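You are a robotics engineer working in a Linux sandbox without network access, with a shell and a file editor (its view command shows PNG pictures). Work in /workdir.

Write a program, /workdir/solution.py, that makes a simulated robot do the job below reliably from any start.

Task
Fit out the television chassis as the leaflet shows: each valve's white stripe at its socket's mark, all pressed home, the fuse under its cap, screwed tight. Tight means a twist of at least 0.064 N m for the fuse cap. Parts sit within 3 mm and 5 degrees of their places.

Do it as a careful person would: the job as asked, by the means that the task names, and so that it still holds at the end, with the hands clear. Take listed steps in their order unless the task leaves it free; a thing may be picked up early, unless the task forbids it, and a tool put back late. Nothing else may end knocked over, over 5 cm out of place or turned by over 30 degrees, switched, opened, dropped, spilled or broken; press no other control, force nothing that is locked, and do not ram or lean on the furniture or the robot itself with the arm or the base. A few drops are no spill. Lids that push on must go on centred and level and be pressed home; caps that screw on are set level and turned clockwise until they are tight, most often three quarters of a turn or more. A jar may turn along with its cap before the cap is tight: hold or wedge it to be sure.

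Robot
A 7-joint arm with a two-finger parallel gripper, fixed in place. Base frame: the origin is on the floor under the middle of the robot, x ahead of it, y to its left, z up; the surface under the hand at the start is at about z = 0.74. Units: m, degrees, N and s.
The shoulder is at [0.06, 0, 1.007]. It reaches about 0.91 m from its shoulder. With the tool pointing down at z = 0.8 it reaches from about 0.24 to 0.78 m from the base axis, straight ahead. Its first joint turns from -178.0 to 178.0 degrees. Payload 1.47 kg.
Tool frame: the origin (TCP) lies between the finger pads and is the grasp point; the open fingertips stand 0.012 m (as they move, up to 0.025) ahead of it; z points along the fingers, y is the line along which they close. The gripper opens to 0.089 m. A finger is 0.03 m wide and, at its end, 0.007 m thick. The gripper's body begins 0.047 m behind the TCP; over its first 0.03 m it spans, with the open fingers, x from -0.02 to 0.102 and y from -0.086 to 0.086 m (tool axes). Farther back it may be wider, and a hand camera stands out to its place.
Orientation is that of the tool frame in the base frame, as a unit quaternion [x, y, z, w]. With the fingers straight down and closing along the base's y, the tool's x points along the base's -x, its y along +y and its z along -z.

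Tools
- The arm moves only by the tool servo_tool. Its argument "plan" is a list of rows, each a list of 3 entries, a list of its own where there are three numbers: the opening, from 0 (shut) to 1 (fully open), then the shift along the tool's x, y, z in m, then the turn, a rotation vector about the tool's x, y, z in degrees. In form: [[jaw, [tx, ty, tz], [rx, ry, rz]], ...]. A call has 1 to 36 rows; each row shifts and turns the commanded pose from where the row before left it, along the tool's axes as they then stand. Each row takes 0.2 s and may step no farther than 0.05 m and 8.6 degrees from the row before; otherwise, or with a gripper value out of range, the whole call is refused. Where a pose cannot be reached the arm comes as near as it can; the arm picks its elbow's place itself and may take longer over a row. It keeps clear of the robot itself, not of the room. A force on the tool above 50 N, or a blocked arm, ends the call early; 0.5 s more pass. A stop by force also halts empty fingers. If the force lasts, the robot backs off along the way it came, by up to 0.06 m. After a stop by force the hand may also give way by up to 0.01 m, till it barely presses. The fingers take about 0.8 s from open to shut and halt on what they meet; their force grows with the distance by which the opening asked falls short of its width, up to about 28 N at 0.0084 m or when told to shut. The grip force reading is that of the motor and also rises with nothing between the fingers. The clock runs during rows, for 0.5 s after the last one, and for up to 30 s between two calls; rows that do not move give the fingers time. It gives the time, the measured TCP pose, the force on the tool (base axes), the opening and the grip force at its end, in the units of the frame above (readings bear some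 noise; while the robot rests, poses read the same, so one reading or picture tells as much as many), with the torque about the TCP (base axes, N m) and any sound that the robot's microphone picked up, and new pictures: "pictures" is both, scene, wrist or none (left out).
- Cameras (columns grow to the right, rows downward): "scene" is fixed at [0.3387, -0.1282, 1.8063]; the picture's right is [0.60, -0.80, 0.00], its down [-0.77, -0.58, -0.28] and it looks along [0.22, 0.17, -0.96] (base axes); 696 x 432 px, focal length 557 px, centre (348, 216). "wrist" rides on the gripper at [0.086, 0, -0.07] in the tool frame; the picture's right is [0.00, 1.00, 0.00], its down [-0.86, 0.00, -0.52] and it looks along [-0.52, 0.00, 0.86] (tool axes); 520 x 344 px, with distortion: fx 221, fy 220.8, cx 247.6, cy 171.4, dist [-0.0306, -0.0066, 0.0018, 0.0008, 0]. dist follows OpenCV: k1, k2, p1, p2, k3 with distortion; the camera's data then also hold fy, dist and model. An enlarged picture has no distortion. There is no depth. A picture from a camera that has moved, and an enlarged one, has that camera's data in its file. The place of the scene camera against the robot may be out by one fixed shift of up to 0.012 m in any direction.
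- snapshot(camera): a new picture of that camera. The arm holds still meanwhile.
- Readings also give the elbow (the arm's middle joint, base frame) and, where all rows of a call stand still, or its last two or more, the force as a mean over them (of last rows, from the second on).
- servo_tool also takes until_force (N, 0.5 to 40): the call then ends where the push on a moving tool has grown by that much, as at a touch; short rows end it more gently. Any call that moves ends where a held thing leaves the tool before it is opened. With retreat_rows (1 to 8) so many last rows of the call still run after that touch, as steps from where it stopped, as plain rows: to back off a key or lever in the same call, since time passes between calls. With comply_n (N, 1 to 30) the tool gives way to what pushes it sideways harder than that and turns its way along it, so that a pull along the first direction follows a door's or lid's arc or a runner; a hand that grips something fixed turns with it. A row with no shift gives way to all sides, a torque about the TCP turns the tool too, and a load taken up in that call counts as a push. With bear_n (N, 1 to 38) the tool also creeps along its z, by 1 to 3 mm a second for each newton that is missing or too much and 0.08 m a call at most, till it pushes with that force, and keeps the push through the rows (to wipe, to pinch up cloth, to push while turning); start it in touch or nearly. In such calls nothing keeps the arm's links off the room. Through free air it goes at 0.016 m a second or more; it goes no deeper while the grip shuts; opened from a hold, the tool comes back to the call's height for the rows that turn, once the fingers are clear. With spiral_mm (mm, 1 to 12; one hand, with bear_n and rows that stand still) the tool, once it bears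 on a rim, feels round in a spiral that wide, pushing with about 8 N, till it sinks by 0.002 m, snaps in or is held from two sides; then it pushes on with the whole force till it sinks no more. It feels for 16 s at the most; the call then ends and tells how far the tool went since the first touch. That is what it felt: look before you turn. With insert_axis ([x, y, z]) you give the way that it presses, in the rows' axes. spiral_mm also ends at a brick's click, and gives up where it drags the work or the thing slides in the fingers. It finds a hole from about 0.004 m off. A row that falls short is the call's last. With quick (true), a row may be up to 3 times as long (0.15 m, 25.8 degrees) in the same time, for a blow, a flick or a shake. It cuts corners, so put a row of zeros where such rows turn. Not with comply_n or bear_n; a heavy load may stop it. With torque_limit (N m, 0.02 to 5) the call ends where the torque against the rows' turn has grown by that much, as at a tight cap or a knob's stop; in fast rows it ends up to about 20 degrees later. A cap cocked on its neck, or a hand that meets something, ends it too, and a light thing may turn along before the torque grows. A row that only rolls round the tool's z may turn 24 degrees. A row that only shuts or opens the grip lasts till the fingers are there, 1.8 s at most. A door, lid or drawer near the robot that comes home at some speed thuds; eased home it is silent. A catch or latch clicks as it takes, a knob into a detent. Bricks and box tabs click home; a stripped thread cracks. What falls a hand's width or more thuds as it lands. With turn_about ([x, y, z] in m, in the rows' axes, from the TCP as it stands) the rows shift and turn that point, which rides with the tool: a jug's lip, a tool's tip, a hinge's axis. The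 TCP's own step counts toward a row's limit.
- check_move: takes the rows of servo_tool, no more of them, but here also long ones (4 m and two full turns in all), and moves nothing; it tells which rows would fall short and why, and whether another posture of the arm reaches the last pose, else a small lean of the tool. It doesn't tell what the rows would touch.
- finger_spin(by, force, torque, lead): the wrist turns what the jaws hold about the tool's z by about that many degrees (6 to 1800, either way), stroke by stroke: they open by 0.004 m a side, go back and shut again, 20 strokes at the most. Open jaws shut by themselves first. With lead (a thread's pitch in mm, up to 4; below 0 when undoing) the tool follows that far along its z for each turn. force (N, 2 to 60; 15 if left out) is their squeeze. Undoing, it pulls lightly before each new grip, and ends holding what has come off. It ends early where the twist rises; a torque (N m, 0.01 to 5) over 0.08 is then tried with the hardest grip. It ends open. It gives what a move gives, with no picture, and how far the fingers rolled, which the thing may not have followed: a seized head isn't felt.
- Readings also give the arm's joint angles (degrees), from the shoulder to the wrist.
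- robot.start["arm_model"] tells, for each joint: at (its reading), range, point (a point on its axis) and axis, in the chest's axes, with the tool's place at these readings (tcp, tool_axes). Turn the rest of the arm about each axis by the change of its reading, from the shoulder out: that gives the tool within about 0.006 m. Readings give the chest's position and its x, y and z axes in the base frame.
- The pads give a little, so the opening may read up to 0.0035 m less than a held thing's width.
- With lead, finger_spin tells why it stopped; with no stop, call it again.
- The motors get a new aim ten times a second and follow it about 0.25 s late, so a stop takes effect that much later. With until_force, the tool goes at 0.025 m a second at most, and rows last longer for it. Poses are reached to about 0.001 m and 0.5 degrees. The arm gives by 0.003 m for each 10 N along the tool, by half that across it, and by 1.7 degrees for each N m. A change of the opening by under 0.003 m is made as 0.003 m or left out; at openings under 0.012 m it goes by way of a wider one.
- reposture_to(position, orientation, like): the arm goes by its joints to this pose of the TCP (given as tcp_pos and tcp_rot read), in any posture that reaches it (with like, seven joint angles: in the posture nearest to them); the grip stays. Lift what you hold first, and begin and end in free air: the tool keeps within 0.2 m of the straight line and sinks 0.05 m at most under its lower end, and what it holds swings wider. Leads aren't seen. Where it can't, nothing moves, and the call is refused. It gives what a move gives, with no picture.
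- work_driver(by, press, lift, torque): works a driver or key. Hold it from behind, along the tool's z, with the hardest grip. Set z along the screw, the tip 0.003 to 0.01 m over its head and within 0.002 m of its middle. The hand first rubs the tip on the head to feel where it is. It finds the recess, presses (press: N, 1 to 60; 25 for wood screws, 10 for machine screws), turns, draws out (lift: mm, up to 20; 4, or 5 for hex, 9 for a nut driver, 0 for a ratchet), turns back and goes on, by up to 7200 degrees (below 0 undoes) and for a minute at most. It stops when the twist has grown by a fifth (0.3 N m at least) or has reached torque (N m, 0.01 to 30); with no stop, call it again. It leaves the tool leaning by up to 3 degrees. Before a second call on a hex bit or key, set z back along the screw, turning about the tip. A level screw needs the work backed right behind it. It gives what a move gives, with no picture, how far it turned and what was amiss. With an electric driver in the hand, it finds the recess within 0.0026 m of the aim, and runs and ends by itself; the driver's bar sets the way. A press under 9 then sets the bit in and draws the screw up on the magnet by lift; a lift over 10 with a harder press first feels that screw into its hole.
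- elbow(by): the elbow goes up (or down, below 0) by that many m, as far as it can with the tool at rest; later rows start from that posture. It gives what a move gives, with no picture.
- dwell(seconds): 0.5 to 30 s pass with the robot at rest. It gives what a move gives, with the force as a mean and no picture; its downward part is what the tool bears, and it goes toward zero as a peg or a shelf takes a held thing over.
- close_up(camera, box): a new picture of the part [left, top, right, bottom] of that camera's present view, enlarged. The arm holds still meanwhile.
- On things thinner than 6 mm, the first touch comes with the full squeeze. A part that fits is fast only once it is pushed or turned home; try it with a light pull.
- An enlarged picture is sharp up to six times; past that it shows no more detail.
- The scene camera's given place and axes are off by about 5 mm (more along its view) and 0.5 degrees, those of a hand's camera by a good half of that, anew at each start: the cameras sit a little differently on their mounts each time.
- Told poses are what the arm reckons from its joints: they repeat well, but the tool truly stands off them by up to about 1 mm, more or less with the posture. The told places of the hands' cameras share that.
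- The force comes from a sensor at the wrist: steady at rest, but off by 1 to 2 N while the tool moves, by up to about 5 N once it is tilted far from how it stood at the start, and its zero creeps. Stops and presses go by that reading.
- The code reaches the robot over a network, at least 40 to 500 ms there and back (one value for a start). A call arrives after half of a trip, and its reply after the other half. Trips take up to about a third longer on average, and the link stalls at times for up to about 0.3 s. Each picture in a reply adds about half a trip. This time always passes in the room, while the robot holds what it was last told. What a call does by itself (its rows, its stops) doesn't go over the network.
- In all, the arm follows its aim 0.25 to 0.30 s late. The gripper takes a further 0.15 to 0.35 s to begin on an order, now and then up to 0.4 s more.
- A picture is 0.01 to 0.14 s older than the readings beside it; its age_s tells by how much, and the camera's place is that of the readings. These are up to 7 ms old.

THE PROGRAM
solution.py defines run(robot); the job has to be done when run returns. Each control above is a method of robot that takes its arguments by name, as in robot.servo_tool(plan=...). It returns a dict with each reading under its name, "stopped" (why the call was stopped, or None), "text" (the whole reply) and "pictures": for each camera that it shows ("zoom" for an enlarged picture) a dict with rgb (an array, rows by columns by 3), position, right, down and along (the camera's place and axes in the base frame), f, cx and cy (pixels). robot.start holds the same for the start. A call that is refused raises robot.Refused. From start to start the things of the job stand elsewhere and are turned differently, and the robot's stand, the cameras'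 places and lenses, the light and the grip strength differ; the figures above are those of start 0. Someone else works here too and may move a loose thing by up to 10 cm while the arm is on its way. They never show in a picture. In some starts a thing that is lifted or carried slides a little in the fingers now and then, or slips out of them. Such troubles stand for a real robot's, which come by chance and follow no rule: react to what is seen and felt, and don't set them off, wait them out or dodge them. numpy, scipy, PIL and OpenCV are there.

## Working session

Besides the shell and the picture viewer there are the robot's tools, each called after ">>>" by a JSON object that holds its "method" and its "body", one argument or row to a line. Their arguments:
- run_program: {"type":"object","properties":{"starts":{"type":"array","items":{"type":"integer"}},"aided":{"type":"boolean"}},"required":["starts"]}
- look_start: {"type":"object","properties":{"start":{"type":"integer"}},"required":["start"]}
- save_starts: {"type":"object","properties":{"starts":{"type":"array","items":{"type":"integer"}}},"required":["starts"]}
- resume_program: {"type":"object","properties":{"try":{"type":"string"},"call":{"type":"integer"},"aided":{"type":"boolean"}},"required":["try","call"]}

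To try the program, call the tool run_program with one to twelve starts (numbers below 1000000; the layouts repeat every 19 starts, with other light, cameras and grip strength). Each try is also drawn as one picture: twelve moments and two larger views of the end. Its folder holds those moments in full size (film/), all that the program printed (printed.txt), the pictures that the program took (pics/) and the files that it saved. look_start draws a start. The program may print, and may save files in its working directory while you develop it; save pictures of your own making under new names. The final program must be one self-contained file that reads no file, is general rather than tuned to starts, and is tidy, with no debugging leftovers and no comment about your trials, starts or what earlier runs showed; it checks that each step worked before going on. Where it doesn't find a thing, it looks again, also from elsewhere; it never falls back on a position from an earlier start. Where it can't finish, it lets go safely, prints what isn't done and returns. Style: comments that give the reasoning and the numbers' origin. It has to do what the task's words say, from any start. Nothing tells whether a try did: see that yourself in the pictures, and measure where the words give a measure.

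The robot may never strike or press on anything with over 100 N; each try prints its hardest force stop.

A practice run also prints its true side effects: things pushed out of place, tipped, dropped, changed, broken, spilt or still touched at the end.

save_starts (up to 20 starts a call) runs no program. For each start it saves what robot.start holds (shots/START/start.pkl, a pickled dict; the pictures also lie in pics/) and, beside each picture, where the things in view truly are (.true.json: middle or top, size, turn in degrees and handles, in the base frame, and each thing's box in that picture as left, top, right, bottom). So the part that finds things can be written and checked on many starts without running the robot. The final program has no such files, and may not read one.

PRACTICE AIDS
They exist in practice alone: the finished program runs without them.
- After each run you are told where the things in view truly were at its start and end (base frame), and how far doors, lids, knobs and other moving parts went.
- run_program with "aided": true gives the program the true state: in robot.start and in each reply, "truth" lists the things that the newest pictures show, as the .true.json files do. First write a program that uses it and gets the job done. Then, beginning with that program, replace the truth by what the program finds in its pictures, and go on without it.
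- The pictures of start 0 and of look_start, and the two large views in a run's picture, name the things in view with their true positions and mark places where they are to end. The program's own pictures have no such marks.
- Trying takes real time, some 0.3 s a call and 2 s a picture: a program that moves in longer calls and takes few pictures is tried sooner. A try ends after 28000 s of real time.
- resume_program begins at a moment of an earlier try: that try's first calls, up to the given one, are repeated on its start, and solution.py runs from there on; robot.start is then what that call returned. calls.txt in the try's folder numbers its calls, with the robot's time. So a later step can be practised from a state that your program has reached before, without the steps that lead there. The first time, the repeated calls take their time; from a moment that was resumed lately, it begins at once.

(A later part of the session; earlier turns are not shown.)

```bash
cd /workdir; cat src/50_space.py src/60_plan.py
```

```text
# ---------------------------------------------------------------------------------------------
# The robot's shape and reach, and the free room round it
# ---------------------------------------------------------------------------------------------

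FULL_OPENING = 88.9 * MM


def knuckle_angle(opening):
    """Each finger rides on a 55 mm link, which points straight ahead at an opening of 18 mm."""
    return np.arccos((opening / MM / 2 - 9) / 55)


def fingertip(opening):
    """How far the fingertips stand ahead of the TCP: 12 mm when open, 25 mm at the most."""
    return (55 * np.sin(knuckle_angle(opening)) - 30) * MM


class Hand:
    """Solids that enclose the gripper at all openings from narrow to wide, and points on them.

    Each point has a grade, the least margin that it must keep (see Room): the fingers may come
    closest to things, then their links, then the body, camera and wrist.
    """

    def __init__(self, narrow, wide):
        inner, outer, tip = narrow / MM / 2, wide / MM / 2, fingertip(narrow) / MM
        elbow = 35 + 54.5 * np.cos(knuckle_angle(wide) - np.radians(30))  # 86 mm when open
        fingers, links = Shape(), Shape()
        for side in (1, -1):
            fingers.solid((-16, side * inner, tip - 10), (16, side * (outer + 8), tip))
            fingers.solid((-16, side * inner, tip - 38), (16, side * (outer + 11.5), tip - 10))
            links.solid((-16, side * inner, tip - 53), (16, side * (outer + 20), tip - 38))
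            links.solid((-16, side * inner, -47), (16, side * (outer + 34), tip - 53))
        links.solid((-18, -elbow, -100), (18, elbow, min(tip - 62, -47)))
        body = (Shape().solid((-22, -53, -77), (22, 53, -47)).solid((-38, -53, -150), (38, 53, -77))
                .solid((72, -16, -100), (106, 16, -62)).solid((38, -12, -140), (80, 12, -85))
                .rod(58, -180, -150).rod(46, -290, -180))
        self.fingers = Solids.join([fingers.solids, links.solids])
        skins = fingers.solids.skin(7 * MM), links.solids.skin(14 * MM), body.solids.skin(28 * MM)
        self.points = np.concatenate(skins)
        self.grades = np.repeat([0, 1, 2], [len(skin) for skin in skins])

    def holding(self, shape, T):
        """This hand with a shape held at the pose T in the tool's frame."""
        hand, skin = copy.copy(self), apply(T, shape.solids.skin(8 * MM))
        hand.points, hand.grades = np.r_[self.points, skin], np.r_[self.grades, [0] * len(skin)]
        return hand


@functools.cache
def hand_for(opening, play=0):
    return Hand(opening, min(opening + play, FULL_OPENING))


class Room:
    """Free room as maps of heights, one for each margin. Nothing on the bench overhangs, so
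    whatever is clear here can also be lifted straight up."""
    CORNER, CELLS = np.array([-0.1, -0.9]), (1300, 1800)  # cells of 1 mm
    ASIDE, ABOVE = (2, 4, 8, 16, 64), (1, 2, 6, 14, 60)  # margins in mm; the last is the arm's
    TIGHT, SNUG, ROOMY, AIRY, ARM = range(5)

    def __init__(self, outlines, floor, limits):
        """outlines: sets of points, each blocking all under its hull; limits: the same for the
        part of the floor that is free at all."""
        def paint(outline, height):
            corners = ((outline[:, :2] - self.CORNER) / MM - 0.5)[:, ::-1] * 16
            cv2.fillConvexPoly(heights, cv2.convexHull(corners.astype(np.int32)),
                               height / MM * 10, shift=4)

        heights = np.full(self.CELLS, 30000, np.int16)  # in tenths of a mm
        paint(limits, floor)
        for outline in sorted(outlines, key=lambda outline: outline[:, 2].max()):
            paint(outline, outline[:, 2].max())
        octagon = np.ones((5, 5), np.uint8)
        octagon[::4, ::4] = 0
        maps = []
        for aside, above in zip(np.diff((0, *self.ASIDE)), self.ABOVE):
            heights = cv2.dilate(heights, octagon, iterations=int(aside) // 2)
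            maps.append(heights + 10 * above)
        self.maps = np.array(maps)

    def above(self, points, grades):
        """How far points lie above all that is within their margins."""
        cells = ((points[..., :2] - self.CORNER) / MM).astype(np.int32)
        rows, columns = (np.clip(cells[..., k], 0, self.CELLS[k] - 1) for k in (0, 1))
        return points[..., 2] - self.maps[grades, rows, columns] * (MM / 10)

    def clear(self, hand, poses, level, strides=(61, 11, 1)):
        """Which poses of the hand keep at least the margin of that level. A sample of its
        points weeds out most of the others quickly."""
        clear = np.ones(len(poses), bool)
        grades = np.maximum(hand.grades, level)
        for stride in strides:
            left = np.flatnonzero(clear)
            for some in np.array_split(left, len(left) // (500 * stride) + 1):
                points = apply(poses[some], hand.points[::stride])
                clear[some] = self.above(points, grades[::stride]).min(1) > 0
        return clear

    def level(self, hand, poses):
        """The highest level at which each pose is clear, or -1."""
        levels = np.full(len(poses), -1)
        for level in range(self.ARM):
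            left = np.flatnonzero(levels == level - 1)
            levels[left] += self.clear(hand, poses[left], level)
        return levels


class Kinematics:
    """The arm as robot.start describes it. The third joint is kept at zero, so that upper arm
    and forearm lie in one upright plane and the elbow stays high."""

    def __init__(self, start, tool):
        model = start["arm_model"]
        chest = pose(np.transpose(start["chest axes"]), start["chest position"])
        self.start_joints, self.start_tool = np.array(model["at"]), tool
        self.points = apply(chest, np.array(model["point"]))
        self.axes = unit(model["axis"] @ chest[:3, :3].T)
        self.low, self.high = np.array(model["range"]).T + [[6], [-6]]  # room for fine moves
        self.high[3] = 148  # folded more, the forearm comes near the robot's stand
        self.shoulder, elbow, wrist = self.points[[1, 3, 5]]
        self.upper, self.lower = norm(elbow - self.shoulder), norm(wrist - elbow)
        self.upper_skew = np.radians(angle(elbow - self.shoulder, self.axes[2]))
        self.lower_skew = np.radians(angle(wrist - elbow, self.axes[4]))
        offset = apply(inverse(tool), wrist)[0]
        self.back, self.aside = -offset[2], norm(offset[:2])  # the wrist lies off the tool's axis

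    def forward(self, joints):
        """Tool poses of postures (n, 7), and points along the core of forearm and wrist."""
        T, points, axes = np.eye(4), [], []
        for point, axis, change in zip(self.points, self.axes, (joints - self.start_joints).T):
            R = turn(axis, change)
            T = T @ pose(R, point - R @ point)
            points.append(apply(T, point)[:, 0])
            axes.append(T[:, :3, :3] @ axis)
        core = [points[5] - back * axes[4] + side * axes[5]
                for back, side in ((0, -0.04), (0, 0.04), (0.1, -0.03), (0.1, 0.03), (0.2, 0))]
        return T @ self.start_tool, np.stack(core, 1)

    def plausible(self, poses):
        """A quick test that rules out most poses that are too far or too near."""
        reach = poses[:, :3, 3] - self.back * poses[:, :3, 2] - self.shoulder
        return (norm(reach) < self.upper + self.lower + self.aside) & (norm(reach[:, :2]) > 0.17)

    def arm_for(self, poses, phases):
        """Joints 1, 2 and 4, the forearm's axis and the sixth joint's axis, if the wrist lies
        off the tool's axis at these phases (which are readings of the last joint)."""
        x, y, z = (poses[..., :3, k] for k in range(3))
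        out = np.cos(phases)[..., None] * x - np.sin(phases)[..., None] * y
        reach = poses[..., :3, 3] - self.back * z - self.aside * out - self.shoulder
        span = norm(reach)
        bend = np.arccos(np.clip((span ** 2 - self.upper ** 2 - self.lower ** 2)
                                 / (2 * self.upper * self.lower), -1, 1))
        first = np.arctan2(reach[..., 1], reach[..., 0])
        second = (np.arccos(reach[..., 2] / span) - self.upper_skew
                  - np.arctan2(self.lower * np.sin(bend), self.upper + self.lower * np.cos(bend)))
        fourth = bend + self.upper_skew + self.lower_skew
        pitch = second + fourth
        forearm = np.stack([np.sin(pitch) * np.cos(first), np.sin(pitch) * np.sin(first),
                            np.cos(pitch)], -1)
        return first, second, fourth, forearm, cross(out, z)

    def solve(self, poses):
        """All postures that reach the poses: for each, the number of its pose and the joints.
        They lie at the phases where the sixth joint's axis is square to the forearm."""
        phases = np.linspace(-np.pi, np.pi, 25)
        skew = dot(*self.arm_for(poses[:, None], phases)[3:])
        numbers, k = np.nonzero(skew[:, :-1] * skew[:, 1:] < 0)
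        share = skew[numbers, k] / (skew[numbers, k] - skew[numbers, k + 1])
        last = phases[k] + share * (phases[1] - phases[0])
        first, second, fourth, forearm, hinge = self.arm_for(poses[numbers], last)
        left, z = heading(np.degrees(first) + 90), poses[numbers, :3, 2]
        fifth = np.arctan2(dot(cross(left, hinge), forearm), dot(left, hinge))
        sixth = np.arctan2(dot(cross(forearm, z), hinge), dot(forearm, z))
        joints = np.degrees(np.c_[first, second, 0 * first, fourth, fifth, sixth, last])
        good = ((joints > self.low) & (joints < self.high)).all(1)
        good &= joints[:, 3] > np.degrees(self.upper_skew + self.lower_skew) + 12  # not stretched
        return numbers[good], joints[good]

    def postures(self, poses, room, like=None):
        """The best posture for each pose that keeps the arm clear, and its cost (inf if there
        is none). Postures cost where the wrist is twisted or nearly straight, where the arm is
        nearly stretched, and by their distance from the posture like."""
        numbers, joints = self.solve(poses)
        best, costs = np.zeros((len(poses), 7)), np.full(len(poses), np.inf)
        if len(joints):
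            cost = ((joints[:, 4] / 120) ** 2 + 0.2 * (joints[:, 6] / 150) ** 4
                    + np.maximum(1 - np.abs(joints[:, 5]) / 25, 0) * 0.5
                    + np.maximum(50 - joints[:, 3], 0) / 20)
            if like is not None:
                cost += np.abs(joints - (like if like.ndim == 1 else like[numbers])).max(1) / 100
            cost[room.above(self.forward(joints)[1], Room.ARM).min(1) < 0] = np.inf
            order = np.argsort(-cost)  # of several values for one place, the last one stays
            best[numbers[order]], costs[numbers[order]] = joints[order], cost[order]
        return best, costs
# ---------------------------------------------------------------------------------------------
# Planning: how to hold a part, where to put it, and from where to look
# ---------------------------------------------------------------------------------------------

PLAY = 8 * MM  # the least by which the fingers open wider than a part
LEVEL_COSTS = np.array([0.9, 0.35, 0.1, 0, np.inf])  # tight to airy; level -1 is the last
RISES = (0, 0), (-5, 0), (-10, 0), (-12, 8), (-18, 0), (-24, 14), (-30, 0), (-42, 20)  # joints 2, 4


@functools.cache
def grips(kind):
    """Tool poses in a part's frame whose pads close on its axis, with their costs and the angle
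    between tool and axis. A grip costs by how little of the part lies well inside the pads."""
    step, pitch_step = (2.5 * MM, 7.5) if kind.size < 0.025 else (5 * MM, 15)
    tip = fingertip(kind.width)
    pitch, x, z = grid(np.arange(-180, 180, pitch_step), np.arange(-0.02, 0.021, step),
                       np.arange(kind.span[0] - 0.02, kind.span[1] + 0.02, step)).T
    poses = pose(turn(Y, pitch + 180), np.c_[x, 0 * x, z]) @ shift(-tip * Z)
    lines = (-4 * MM, 0, 4 * MM) if kind is SELECTOR else (0,)  # where the pads touch it
    line = grid(lines, [0], np.arange(*kind.span, MM))
    across, _, along = np.moveaxis(apply(inverse(poses), line), -1, 0)
    depth = np.minimum(16 * MM - np.abs(across), np.minimum(tip - along, along - tip + 0.032))
    holds = np.clip((depth / MM - 1.5) / 5, 0, 1) / len(lines)
    held = holds.sum(1) + 1e-9
    lever = np.abs(holds @ line[:, 2] / held - kind.middle[2])
    off_centre = np.abs(dot(holds, across)) / held
    across, _, along = np.moveaxis(apply(inverse(poses), kind.shape.solids.skin(0.01)), -1, 0)
    fits = (along > np.where(np.abs(across) < 0.02, tip - 0.048, -0.042)).all(1)  # links, palm
    keep = fits & (held > 3)
    costs = 6 / np.minimum(held, 24) + 12 * lever + 20 * off_centre
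    return poses[keep], costs[keep], np.abs(pitch[keep])


def spins(kind, R=np.eye(3)):
    """Turns about a part's axis that leave its shape alike; the first makes its y level."""
    if kind is SELECTOR:
        return pose(turn(Z, np.array([0.0, 180])), np.zeros(3))
    first = azimuth(R[2]) if abs(R[2, 2]) < 0.999 else 0
    return pose(turn(Z, first + np.arange(0, 360, 15)), np.zeros(3))


def slant_cost(poses):
    """The tool should point down and close level; it may not point up or roll beyond 35 degrees."""
    tilt, roll = angle(poses[..., :3, 2], -Z), np.abs(angle(poses[..., :3, 1], Z) - 90)
    return np.where((tilt < 93) & (roll < 35), (tilt / 85) ** 2 + (roll / 28) ** 2, np.inf)


def way_in(poses):
    """The steepest direction in the plane of the pads: open fingers pass a part along it."""
    return unit(Z - poses[..., 2, 1, None] * poses[..., :3, 1])


class Aim:
    """Poses that a part might be put in, each with its price, on the body ground. seat is the
    number of its seat if that is its home; pitches limit the angle between tool and axis."""

    def __init__(self, ground, targets, prices, pitches=(0, 180), seat=None):
        self.ground, self.pitches, self.seat = ground, pitches, seat
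        self.targets = np.reshape(targets, (-1, 4, 4))
        self.prices = prices + np.zeros(len(self.targets))


class Move:
    """A part taken with a grip (the tool's pose in its frame) to one of an aim's targets."""

    def __init__(self, part, aim):
        self.part, self.aim, self.cost = part, aim, np.inf
        self.keyed = aim.seat is not None and part.kind in VALVES  # else it may arrive spun
        self.grip = self.target = self.pick_joints = self.place_joints = None


def cheapest(moves):
    return min(moves, key=lambda move: move.cost)


class Planner:
    def __init__(self, bench, kinematics):
        self.bench, self.kinematics = bench, kinematics

    def room(self, *without):
        """The room round all bodies but these. It ends behind the leaflet and 0.34 m beside
        the mat, where the walls are. Until the bench is known, it is taken as full."""
        bench, shoulder = self.bench, self.kinematics.shoulder
        stand = Shape().rod(120, -300, 70).solids.placed(shift(shoulder))
        outlines = [*stand.outlines()]
        if bench.leaflet and bench.mat and bench.parts:
< truncated 72 characters >out).outlines()]
            corners = apply(bench.leaflet.T, LEAFLET_CORNERS)
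            outlines += [*np.linspace(corners[[0, 1, 4, 5]], corners[[2, 3, 2, 3]], 60)]
            floor, back, middle = bench.table.T[2, 3], corners[:, 0].max() + 0.02, bench.mat.middle
        elif bench.chassis:
            middle = bench.chassis.middle
            floor, back = middle[2] + 0.1, middle[0] + 0.27
        else:
            floor, back, middle = 0.92, 0.85, np.zeros(3)
        return Room(outlines, floor, grid((-0.1, back), middle[1] + np.array([-0.63, 0.7]), [0]))

    def posture_costs(self, poses, room, like=None):
        """Postures and their costs for poses from which the arm can also rise by 5 cm."""
        joints, costs = self.kinematics.postures(poses, room, like)
        good = np.isfinite(costs)
        raised, extra = self.kinematics.postures(shift(0.05 * Z) @ poses[good], room, joints[good])
        swing_ = np.abs(raised - joints[good]).max(1)
        costs[good] += np.where(np.isfinite(extra) & (swing_ < 40), (swing_ / 40) ** 2, np.inf)
        return joints, costs

    def margin_costs(self, poses, room, hand):
        """What the nearness of things costs at these poses and on the way in."""
        levels = room.level(hand, poses)
        for back in (0.015, 0.04):
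            rolled = (levels >= 0) & (np.abs(poses[:, 2, 1]) > 0.05)
            before = shift(back * way_in(poses[rolled])) @ poses[rolled]
            levels[rolled] = np.minimum(levels[rolled], room.level(hand, before))
        return LEVEL_COSTS[levels]

    def rate(self, poses, costs, room, hand, limit, first_only=False, like=None):
        """Add to the costs of tool poses those of posture and margins; inf where the sum is
        not under the limit. With first_only, just the cheapest is sure to be worked out."""
        shape = costs.shape
        poses, costs = poses.reshape(-1, 4, 4), costs.ravel()
        left = np.flatnonzero((costs < limit) & self.kinematics.plausible(poses))
        left = left[room.clear(hand, poses[left], Room.TIGHT, strides=(61, 11))]
        joints, totals = np.zeros((len(poses), 7)), np.full(len(poses), np.inf)
        joints[left], extra = self.posture_costs(poses[left], room, like)
        costs = costs[left] + extra
        for some in np.array_split(np.argsort(costs), len(costs) // 150 + 1):
            some = some[costs[some] < (min(limit, totals.min()) if first_only else limit)]
            if not len(some):
                break
            totals[left[some]] = costs[some] + self.margin_costs(poses[left[some]], room, hand)
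        return joints.reshape(shape + (7,)), totals.reshape(shape)

    def best_move(self, part, aim, room, limit=np.inf):
        """The cheapest move under the limit for this aim; its cost is inf if there is none."""
        move, kind = Move(part, aim), part.kind
        if not len(aim.targets):
            return move
        table, costs, pitch = grips(kind)
        allowed = (aim.pitches[0] <= pitch) & (pitch <= aim.pitches[1])
        table, costs = table[allowed], costs[allowed] + aim.prices.min()
        turned = spins(kind, part.T[:3, :3])[:, None] @ table
        slants = slant_cost(part.T @ turned)
        arriving = turned if move.keyed else spins(kind)[:, None] @ table
        bounds = costs + slants.min(0) + slant_cost(aim.targets[0] @ arriving).min(0)
        order = np.argsort(bounds)[:np.isfinite(bounds).sum()]
        hand = hand_for(kind.width, PLAY)
        for some in np.array_split(order, len(order) // 60 + 1):
            limit = min(limit, move.cost)
            if not len(some) or bounds[some[0]] >= limit:
                break
            pick_joints, picks = self.rate(part.T @ turned[:, some], costs[some] + slants[:, some],
                                           room, hand, limit)
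            good = np.isfinite(picks.min(0))
            if not good.any():
                continue
            some, pick_joints, picks = some[good], pick_joints[:, good], picks[:, good]
            places = aim.targets[:, None, None] @ arriving[:, some]
            so_far = (picks if move.keyed else picks.min(0)) + slant_cost(places)
            so_far += (aim.prices - aim.prices.min())[:, None, None]
            place_joints, totals = self.rate(places, so_far, room, hand, limit, first_only=True)
            if totals.min() < limit:
                k, s, j = np.unravel_index(totals.argmin(), totals.shape)
                spin = s if move.keyed else picks[:, j].argmin()
                move.cost, move.grip = totals.min(), turned[spin, some[j]]
                move.target = places[k, s, j] @ inverse(move.grip)
                move.pick_joints, move.place_joints = pick_joints[spin, j], place_joints[k, s, j]
        return move

    def open_spots(self, part, count):
        """The best few free places on the bare table or mat, and their prices: they should be
        well away from other things and at an easy reach of about 0.42 m."""
        bench = self.bench
        places = bench.bare[norm(bench.bare - part.middle) > 0.04]
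        gaps = bench.solids(bench.table, bench.mat, part).distances(places + 0.015 * Z).min(0)
        prices = (12 * np.maximum(0.11 - gaps, 0) + 4 * np.abs(self.reach(places) - 0.42)
                  + 0.5 * norm(places - part.middle))
        best = np.argsort(prices)[:count]
        best = best[gaps[best] > part.kind.size + 0.01]
        return places[best], prices[best]

    def raised_spots(self, part, ground, spots):
        """Those of a fixture's spots (in its frame, mm) that are free and within the reach of a
        tool that points straight down, and their prices."""
        places = apply(ground.T, np.array(spots) * MM)
        gaps = solids_of(self.bench.parts).distances(places + 0.015 * Z).min(0)
        good = (gaps > part.kind.width / 2 + 0.006) & (self.reach(places) < 0.7)
        return places[good], self.reach(places[good]) + 8 * np.maximum(0.06 - gaps[good], 0)

    def reach(self, places):
        return norm((places - self.kinematics.shoulder)[..., :2])

    def flat_spots(self, part):
        """For each body that a part may be set down on: the body, its spots and their prices.
        On a ledge, a small part can be held with the tool lower down than on the table."""
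        bench = self.bench
        ledges = (bench.rack, RACK_LEDGES), (bench.chassis, CHASSIS_LEDGES)
        return [(bench.table, *self.open_spots(part, 8))] + [
            (ground, *self.raised_spots(part, ground, spots))
            for ground, spots in ledges if part.kind.size < 0.025]

    def home_aims(self, part, seat):
        """Home, best in a grip from straight above; only small parts may be held far aslant."""
        home, steepest = self.bench.seat_pose(part.kind, seat), 16 if part.kind.size > 0.025 else 93
        aims = [Aim(self.bench.chassis, home, 0, (0, 1), seat),
                Aim(self.bench.chassis, home, 1, (2, steepest), seat)]
        return aims[:1] if part.kind is FUSE_CAP else aims  # it is screwed on in the same grip

    def standing_aims(self, part):
        """Upright, from where a grip from above can take it home. Valves stand in the rack."""
        spots = self.flat_spots(part) if part.kind in (CAN, TOP_CAP, FUSE_CAP, KNOB) else []
        if part.kind in VALVES:
            spots = [(self.bench.rack, *self.raised_spots(part, self.bench.rack, RACK_HOLES))]
        price = 4 if part.axis[2] > 0.999 else 1  # what stands already gains little
        return [Aim(ground, shift(places), prices + price, (0, 93))
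                for ground, places, prices in spots if len(places)]

    def lying_aims(self, part):
        turns = turn(Z, np.arange(0, 360, 30.0))[:, None] @ turn(Y, 90)
        lift = lowest(part.kind, turns[0, 0]) * Z
        return [Aim(ground, pose(turns, places[:4] + lift) @ shift(-part.kind.middle),
                    np.tile(prices[:4], len(turns)))
                for ground, places, prices in self.flat_spots(part) if len(places)]

    def detour(self, part, rest, goal, room, limit):
        """The first of two moves, which lays the part down so that the second can reach the goal;
        it bears the cost of both. The second is planned backward. Mostly one of the two is the
        hard one, so each in turn chooses where the part is to lie."""
        there = part_at(part.kind, goal.targets[goal.prices.argmin()])
        price, moves = goal.prices.min() + 0.5, []
        onward = self.best_move(there, Aim(None, rest.targets, rest.prices + price, goal.pitches),
                                room, limit - 1)
        if onward.cost < np.inf:
            moves += [self.best_move(part, Aim(rest.ground, onward.target, onward.cost), room, limit)]
        first = self.best_move(part, rest, room, limit - 2)
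        if first.cost < np.inf:
            first.cost = self.best_move(there, Aim(None, first.target, first.cost + price,
                                                   goal.pitches), room, limit).cost
        return cheapest(moves + [first])

    def next_move(self, part, seat=None, without=()):
        """The best next move for a part on its way to that seat, or, with no seat, to a place
        where it is handy. A valve goes home only from standing, with its stripe measured."""
        room, kind = self.room(part, *without), part.kind
        standing = self.standing_aims(part)
        ready = seat is not None and (kind not in VALVES or part.keyed)
        best = Move(part, Aim(None, [], 0))
        for aim in (self.home_aims(part, seat) if ready else []) + standing:
            best = cheapest([best, self.best_move(part, aim, room, best.cost)])
        if best.cost > 4.5:
            upright_first = kind.size > 0.025 or kind is FUSE_CAP
            goals = standing[:1] if upright_first else self.home_aims(part, seat or 0)[1:]
            for rest, goal in itertools.product(self.lying_aims(part), goals):
                best = cheapest([best, self.detour(part, rest, goal, room, best.cost)])
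        return best

    def viewpoint(self, place, wish, radius, distances, camera, joints, part=None, facing=None):
        """A tool pose and posture from which the camera sees a place, or None.

        wish is the direction toward the camera, facing the heading of the tool's x if that
        matters. What lies within radius of the place should show above the fingers: between
        -7 and 40 degrees off the tool's axis. Directions cost by how much of the part is hidden.
        """
        tilts, turns = grid(np.arange(0, 71, 10), np.arange(0, 360, 15)).T
        directions = np.r_[[wish], turn(Z, turns) @ turn(Y, tilts) @ Z]
        directions = np.unique(directions[angle(directions, wish) < 36].round(6), axis=0)
        costs = (angle(directions, wish) / 16) ** 2
        if part:
            skin, others = part.solids.skin(0.01), self.bench.solids(part)
            for k, direction in enumerate(directions):
                front = skin[(skin - part.middle) @ direction > -0.2 * part.kind.size]
                costs[k] += 6 * others.hide(front, place + distances[0] * direction).mean()
        half = min(np.degrees(np.arctan(radius / distances[0])), 23.5)
        k, distance, ray, roll = grid(np.arange(len(directions)), distances,
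                                      np.linspace(half - 7, 40 - half, 3), np.arange(0, 360, 15)).T
        k = k.astype(int)
        R = swing(Z, directions)[k] @ turn(Z, roll) @ turn(X, 180) @ turn(Y, ray)
        poses = pose(R, place + distance[:, None] * directions[k]) @ shift(-camera[:3, 3])
        costs = costs[k] + 10 * (distance - distances[0]) + (angle(R[:, :, 2], -Z) / 70) ** 2
        if facing is not None:
            costs += (wrap(roll - facing) / 40) ** 2
        room, hand, best, least = self.room(), hand_for(FULL_OPENING), None, np.inf
        order = np.argsort(costs)
        for some in np.array_split(order, len(order) // 700 + 1):
            if costs[some[0]] > least - 0.3:
                break
            some = some[self.kinematics.plausible(poses[some])]
            postures, extra = self.kinematics.postures(poses[some], room, joints)
            totals = costs[some] + extra
            good = np.flatnonzero(totals < least)
            good = good[room.clear(hand, poses[some[good]], Room.AIRY)]
            if len(good):
                k = good[totals[good].argmin()]
                best, least = (poses[some[k]], postures[k]), totals[k]
        return best

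    def way_out(self, tool, joints, room, hand):
        """The nearest pose on the way up from this one that is well clear, or else the
        clearest that the arm reaches, and its posture."""
        poses = shift(np.arange(0, 0.2, 0.005)[:, None] * way_in(tool)) @ tool
        postures, costs = self.kinematics.postures(poses, room, joints)
        steps = np.abs(np.diff(postures, axis=0, prepend=postures[:1])).max(1)
        reached = np.logical_and.accumulate(np.isfinite(costs) & (steps < 10)).sum()
        if not reached:
            return tool, joints
        levels = room.level(hand, poses[:reached])
        k = min(levels.argmax() + 1, reached - 1) if levels.max() >= 0 else reached - 1
        return poses[k], postures[k]

    def route(self, start, end, room, hand):
        """Postures to go through, straight in the joints, from start to end; None if there is
        no way. Where the straight way is blocked, the arm rises at one end or both."""
        def leg(a, b, level):
            poses, core = self.kinematics.forward(np.linspace(a, b, int(np.abs(b - a).max()) + 3))
            if level >= 0 and not (room.clear(hand, poses, level).all()
                                   and room.above(core, Room.ARM).min() > -0.02):
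                return None
            # reposture_to takes another way if the tool would stray 0.2 m or sink 0.05 m.
            tips = poses[:, :3, 3]
            if (norm(tips - np.linspace(tips[0], tips[-1], len(tips))).max() > 0.12
                    or tips[:, 2].min() < tips[[0, -1], 2].min() - 0.03):
                return leg(a, (a + b) / 2, -1) + leg((a + b) / 2, b, -1)
            return [b] if np.abs(b - a).max() > 0 else []

        def raised(joints):
            tool, core = self.kinematics.forward(joints[None])
            level = room.level(hand, tool)[0] if room.above(core, Room.ARM).min() > -0.02 else -1
            for second, fourth in RISES:
                high = joints + [0, second, 0, fourth, 0, 0, 0]
                if (high > self.kinematics.low - 5).all() and leg(joints, high, level) is not None:
                    yield -second, high

        pairs = sorted(itertools.product(raised(start), raised(end)),
                       key=lambda pair: pair[0][0] + pair[1][0])
        for level in (Room.AIRY, Room.ROOMY):
            for (_, a), (_, b) in pairs:
                middle = leg(a, b, level)
                if middle is not None:
                    return leg(start, a, -1) + middle + leg(b, end, -1) or [end]
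        return None
```

```bash
cd /workdir; cat src/70_arm.py src/75_scout.py
```

```text
# ---------------------------------------------------------------------------------------------
# The arm: moving, pressing and taking pictures
# ---------------------------------------------------------------------------------------------

# How far the arm yields (m/N) outward, sideways and upward. Most of it is in the joints, so a
# push straight down would also shove the chassis, which slides at about 6 N.
GIVE = np.array([[0.6, 0, 0.32], [0, 0.8, 0], [0.32, 0, 0.65]]) * MM


class Arm:
    """The robot's calls in terms of poses. tool is the measured pose; aim is the commanded one,
    from which rows count; load is the part in the hand and its pose in the tool's frame."""

    def __init__(self, robot, optics):
        self.robot, self.optics = robot, optics
        self.read(robot.start)
        self.aim, self.opening, self.load, self.snapped = self.tool, FULL_OPENING, None, False
        self.kinematics = Kinematics(robot.start, self.tool)
        wrist = robot.start["pictures"]["wrist"]
        axes = np.transpose([wrist["right"], wrist["down"], wrist["along"]])
        self.camera = inverse(self.tool) @ pose(axes, wrist["position"])
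        self.f, self.centre = wrist["f"], np.array([wrist["cx"], wrist["cy"]])
        self.size = np.array(np.shape(wrist["rgb"])[1::-1])

    @property
    def hand(self):
        if self.load:
            return hand_for(self.load[0].kind.width).holding(self.load[0].shape, self.load[1])
        return hand_for(self.opening)

    def read(self, reply):
        self.tool = pose(Rotation.from_quat(reply["tcp_rot"]).as_matrix(), reply["tcp_pos"])
        self.joints, self.width = np.array(reply["joint angles"]), reply["grip_width"]
        self.force = np.array(reply.get("mean force", reply["wrist_force"]))

    def holds(self, kind):
        """The pads give by up to 3.5 mm; any other width means that something else is held."""
        return -4 * MM < self.width - kind.width < 2 * MM

    def check(self, reply, may_touch=False):
        """Take in a reply; True if the call ran to its end."""
        self.read(reply)
        self.snapped |= "snap" in (reply.get("heard") or "")
        if reply["stopped"]:
            self.aim = self.tool
        if self.load and self.width < self.load[0].kind.width - 4 * MM:
            raise Trouble(f"the {self.load[0].kind.name} has left the fingers")
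        if reply["stopped"] and not (may_touch and "force" in reply["stopped"]):
            raise Trouble(reply["stopped"])
        return not reply["stopped"]

    def slide(self, target, stride=0.015, **touch):
        """Go straight to a pose, and rest for two rows so that the force is read as a mean.
        Returns False if a touch ended it early."""
        change, jaw = inverse(self.aim) @ target, float(self.opening / FULL_OPENING)
        spin = rotation_vector(change[:3, :3])
        count = int(max(norm(change[:3, 3]) / stride, np.degrees(norm(spin)) / 6)) + 1
        rows = [[jaw, (rotation(-k * spin / count) @ change[:3, 3] / count).tolist(),
                 np.degrees(spin / count).tolist()] for k in range(count)]
        rows += [[jaw, [0, 0, 0], [0, 0, 0]]] * 2
        self.aim = target
        return all(self.check(self.robot.servo_tool(plan=rows[first:first + 36], **touch), touch)
                   for first in range(0, len(rows), 36))

    def approach(self, target):
        """Go close to things, slowly; returns False if something is touched on the way."""
        if not self.slide(target, until_force=5):
            return False
        if norm(self.tool[:3, 3] - target[:3, 3]) > 4 * MM:
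            self.aim = self.tool
            raise Trouble("the arm falls short")
        return True

    def grip(self, opening):
        self.opening = opening
        row = [float(opening / FULL_OPENING), [0, 0, 0], [0, 0, 0]]
        self.read(self.robot.servo_tool(plan=[row]))

    def rest(self, seconds=0.6):
        self.check(self.robot.dwell(seconds=seconds))

    def hop(self, joints, target=None):
        """Go straight in the joints to a posture; target is its exact pose, if that matters."""
        target = self.kinematics.forward(joints[None])[0][0] if target is None else target
        try:
            reply = self.robot.reposture_to(
                position=target[:3, 3].tolist(), like=joints.tolist(),
                orientation=Rotation.from_matrix(target[:3, :3]).as_quat().tolist())
        except self.robot.Refused:  # then the same way in rows
            count = int(np.abs(joints - self.joints).max() / 10) + 2
            for waypoint in self.kinematics.forward(np.linspace(self.joints, joints, count))[0][1:]:
                self.slide(waypoint, 0.04)
            self.slide(target)
        else:
            self.aim = target
            self.check(reply)

    def press(self, goal, push, rim=np.inf):
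        """Lower the tool toward goal till it bears push, then take the load off again.
        Returns the height above goal that it came down to.

        Each step adds 3 N and lets most of the sideways force go, so the part centres itself on
        chamfers. Higher up than rim it pushes with 9 N at most: a valve passes its mouth at 7 N.
        """
        def step(move):
            upright = rotation(0.7 * rotation_vector(goal[:3, :3] @ self.tool[:3, :3].T))
            self.slide(pose(upright @ self.aim[:3, :3], self.aim[:3, 3] + move))
            return self.force - zero

        outward = turn(Z, azimuth(goal[:3, 3] - self.kinematics.shoulder))
        give, zero, load = outward @ GIVE @ outward.T, self.force, np.zeros(3)
        self.snapped = False
        for _ in range(45):
            height = self.tool[2, 3] - goal[2, 3]
            if load[2] > (push if height < rim else min(push, 9)) or height < -5 * MM:
                break
            if load[2] > 1:
                load = step(give @ (load * [0.8, 0.8, 0] - min(3, push) * Z))
            else:
                load = step(give @ (load * [0.7, 0.7, 0]) - 1.4 * MM * Z)
        for _ in range(4):
            if load[2] > 2.5:
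                self.aim = pose(goal[:3, :3], self.aim[:3, 3])
                load = step(give @ (0.8 * load))
        return height

    def picture(self, place, radius):
        """An enlarged picture of what lies within a radius of a place."""
        local = apply(inverse(self.tool @ self.camera), place)[0]
        centre = self.centre + self.f * local[:2] / max(local[2], 0.02)
        half = max(self.f * radius / max(local[2], 0.02), self.size[1] / 12) * np.array([1.5, 1])
        low = np.clip(centre - half, 0, self.size - 24)
        box = np.r_[low, np.clip(centre + half, low + 24, self.size)].astype(int)
        picture = self.robot.close_up(camera="wrist", box=box.tolist())["pictures"]["zoom"]
        return View(picture, self.optics, hand_for(round(self.width, 3)).fingers.placed(self.tool))


# ---------------------------------------------------------------------------------------------
# Getting about the bench and looking at things
# ---------------------------------------------------------------------------------------------

def toward(heading_, tilt):
    """The direction that leans from the vertical by tilt toward that heading."""
    return turn(Z, heading_) @ turn(Y, tilt) @ Z


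class Scout:
    def __init__(self, arm, bench, planner):
        self.arm, self.bench, self.planner = arm, bench, planner

    def withdraw(self, room=None):
        """Rise straight up till the hand, and what it holds, are well clear."""
        arm = self.arm
        clear, _ = self.planner.way_out(arm.aim, arm.joints, room or self.planner.room(), arm.hand)
        if norm(clear[:3, 3] - arm.aim[:3, 3]) > 6 * MM:
            arm.slide(clear)

    def travel(self, target, joints):
        room = self.planner.room()
        self.withdraw(room)
        route = self.planner.route(self.arm.joints, joints, room, self.arm.hand)
        if route is None:
            raise Trouble("no free way for the arm")
        for posture in route[:-1]:
            self.arm.hop(posture)
        self.arm.hop(joints, target)
        self.arm.rest()  # the arm lags, and a picture is older than the pose told with it

    def hover(self, tool, joints):
        """Go to where the way in to a tool pose begins."""
        self.travel(*self.planner.way_out(tool, joints, self.planner.room(), self.arm.hand))

    def look(self, place, wishes, radius, distances=(0.2, 0.24, 0.29), part=None, facing=None):
        """Views of a place from about these directions, as far as the arm can get there."""
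        arm, views = self.arm, []
        self.withdraw()
        for wish in wishes:
            found = self.planner.viewpoint(place, wish, radius, distances, arm.camera, arm.joints,
                                           part, facing)
            if found:
                self.travel(*found)
                if arm.opening < FULL_OPENING:  # open fingers hide least
                    arm.grip(FULL_OPENING)
                views.append(arm.picture(place, radius))
        return views

    def find_chassis(self):
        """Find the chassis from high up, and return views of it from all round."""
        bench = self.bench
        for x, y in ((0.55, 0), (0.55, 0.3), (0.55, -0.3), (0.4, 0), (0.4, 0.4), (0.4, -0.4)):
            bench.chassis = None
            for view in self.look(np.array([x, y, 0.78]), [Z], 0.3, (0.44, 0.48), facing=0):
                T = bench.spot_chassis(view, (0.766, 0.786, 0.806))  # the table is at about 0.74
                bench.chassis = T if T is None else Body(CHASSIS, T)
            if not bench.chassis:
                continue
            views = []
            for facing, tilt in ((0, -16), (0, 24), (90, 10), (150, -6), (0, -30), (-90, 10), (-150, -6)):
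                views += self.look(bench.chassis.middle + [0.02, -0.02, 0.01],
                                   [toward(facing, -tilt)], 0.085, (0.25, 0.29), facing=facing)
            if bench.calibrate(views) > 0.45:
                return views
        raise Trouble("the chassis is not in sight")

    def sweep(self, wish):
        """Overlapping views of the whole bench."""
        middle, views = self.bench.chassis.middle * [1, 1, 0] + self.bench.table.middle * Z, []
        for row, x in enumerate((-0.16, 0.02, 0.18)):
            for y in np.linspace(-0.5, 0.46, 7)[::1 - row % 2 * 2]:
                place = middle + [x, y, 0]
                views += self.look(place, [wish], 0.16, (0.36, 0.4), facing=azimuth(place) / 2)
        return views

    def survey(self):
        """Build the model of the bench."""
        bench = self.bench
        close, views = self.find_chassis(), []
        for wish in (Z, toward(90, 20), toward(-90, 20)):
            views += self.sweep(wish)
            if not bench.mat:  # more views of the chassis tell the camera's mount better
                spots = apply(bench.chassis.T, grid((-0.06, 0.06), (-0.12, 0, 0.06), [0]))
                bench.calibrate(close + [view for view in views if view.shows(spots).sum() > 1])
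            if bench.find_fixtures(views):
                bench.find_bare_ground(views)
                return self.collect(views)
        raise Trouble("mat, rack, block or leaflet are not in sight")

    def collect(self, views, centre=None, radius=None):
        """Add the missing parts that these views show, each after a close look."""
        bench = self.bench
        known = list(bench.parts)
        leads = bench.find_parts(views, centre, radius)
        gone = [part for part in sorted(set(bench.parts) - set(known), key=lambda part: part.middle[1])
                if not self.inspect(part) and part.rating > 0.5]
        for part in gone if centre is None else ():  # clearly seen before, so it has been moved
            if bench.missing(part.kind):
                self.search_round(part.middle)
        holes = [part_at(FUSE, shift(hole)) for hole in apply(bench.block.T, FUSE_HOLES * MM)]
        holes.sort(key=lambda fuse: -bench.refine(part_at(FUSE, fuse.T), views).rating)
        for lead in holes + leads[:10]:
            rivals = next(kinds for kinds in SIZE_CLASSES if lead.kind in kinds)
            if any(map(bench.missing, rivals)) and not any(overlap(lead, part) for part in bench.parts):
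                self.inspect(lead)

    def inspect(self, part):
        """Look closely at the place of a part. Returns the part as found there, or None.
        The ends of a part tell which way round it is, so a lying one is seen from both."""
        for _ in range(2):
            if abs(part.axis[2]) > 0.9:
                first, tilts = azimuth(-part.middle), ((0, 42), (120, 36), (240, 36))
            else:
                first, tilts = azimuth(part.axis), ((0, 42), (90, 0), (180, 42))
            views = self.look(part.middle, [toward(first + turn_, tilt) for turn_, tilt in tilts],
                              part.kind.size + 0.022, part=part)
            before, part = part, self.bench.recognise(part, views)
            if part is None:
                return None
            part.views = views
            if norm(part.middle - before.middle) < 0.015 and abs(part.axis @ before.axis) > 0.8:
                break
        return part

    def search_round(self, place):
        """Look for missing parts within 16 cm of a place; others move things by up to 10 cm."""
        place, views = place * [1, 1, 0] + self.bench.table.middle * Z, []
        for step in [0 * X, *0.08 * heading(np.arange(45, 360, 90))]:
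            views += self.look(place + step, [Z], 0.13, (0.3, 0.34, 0.38))
        self.collect(views, place, 0.16)

    def search(self, kind, place):
        """Look for a missing part round the place where it last was, then everywhere."""
        if place is not None:
            self.search_round(place)
        for wish in (Z, toward(90, 25), toward(-90, 25)):
            if self.bench.missing(kind):
                self.collect(self.sweep(wish))

    def read_stripe(self, valve_):
        """How far a standing valve's stripe lies off its -x, or None if it cannot be seen.
        Seen within 25 degrees of head-on, it is measured to a degree."""
        others, views = self.bench.solids(valve_), list(valve_.views)
        spare = list(azimuth(-valve_.middle) + np.array([180, 60, -60, 150, -150, 90, -90]))
        while True:
            stripe = find_stripe(valve_, views, others)
            if not spare or stripe and stripe[1] < 25:
                return stripe and stripe[0]
            side = spare.pop(0)
            if stripe:
                side, spare = azimuth(-valve_.T[:3, 0]) + stripe[0], []
            views += self.look(valve_.T[:3, 3] + 0.015 * Z, [toward(side, 45)], 0.04, part=valve_)
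```

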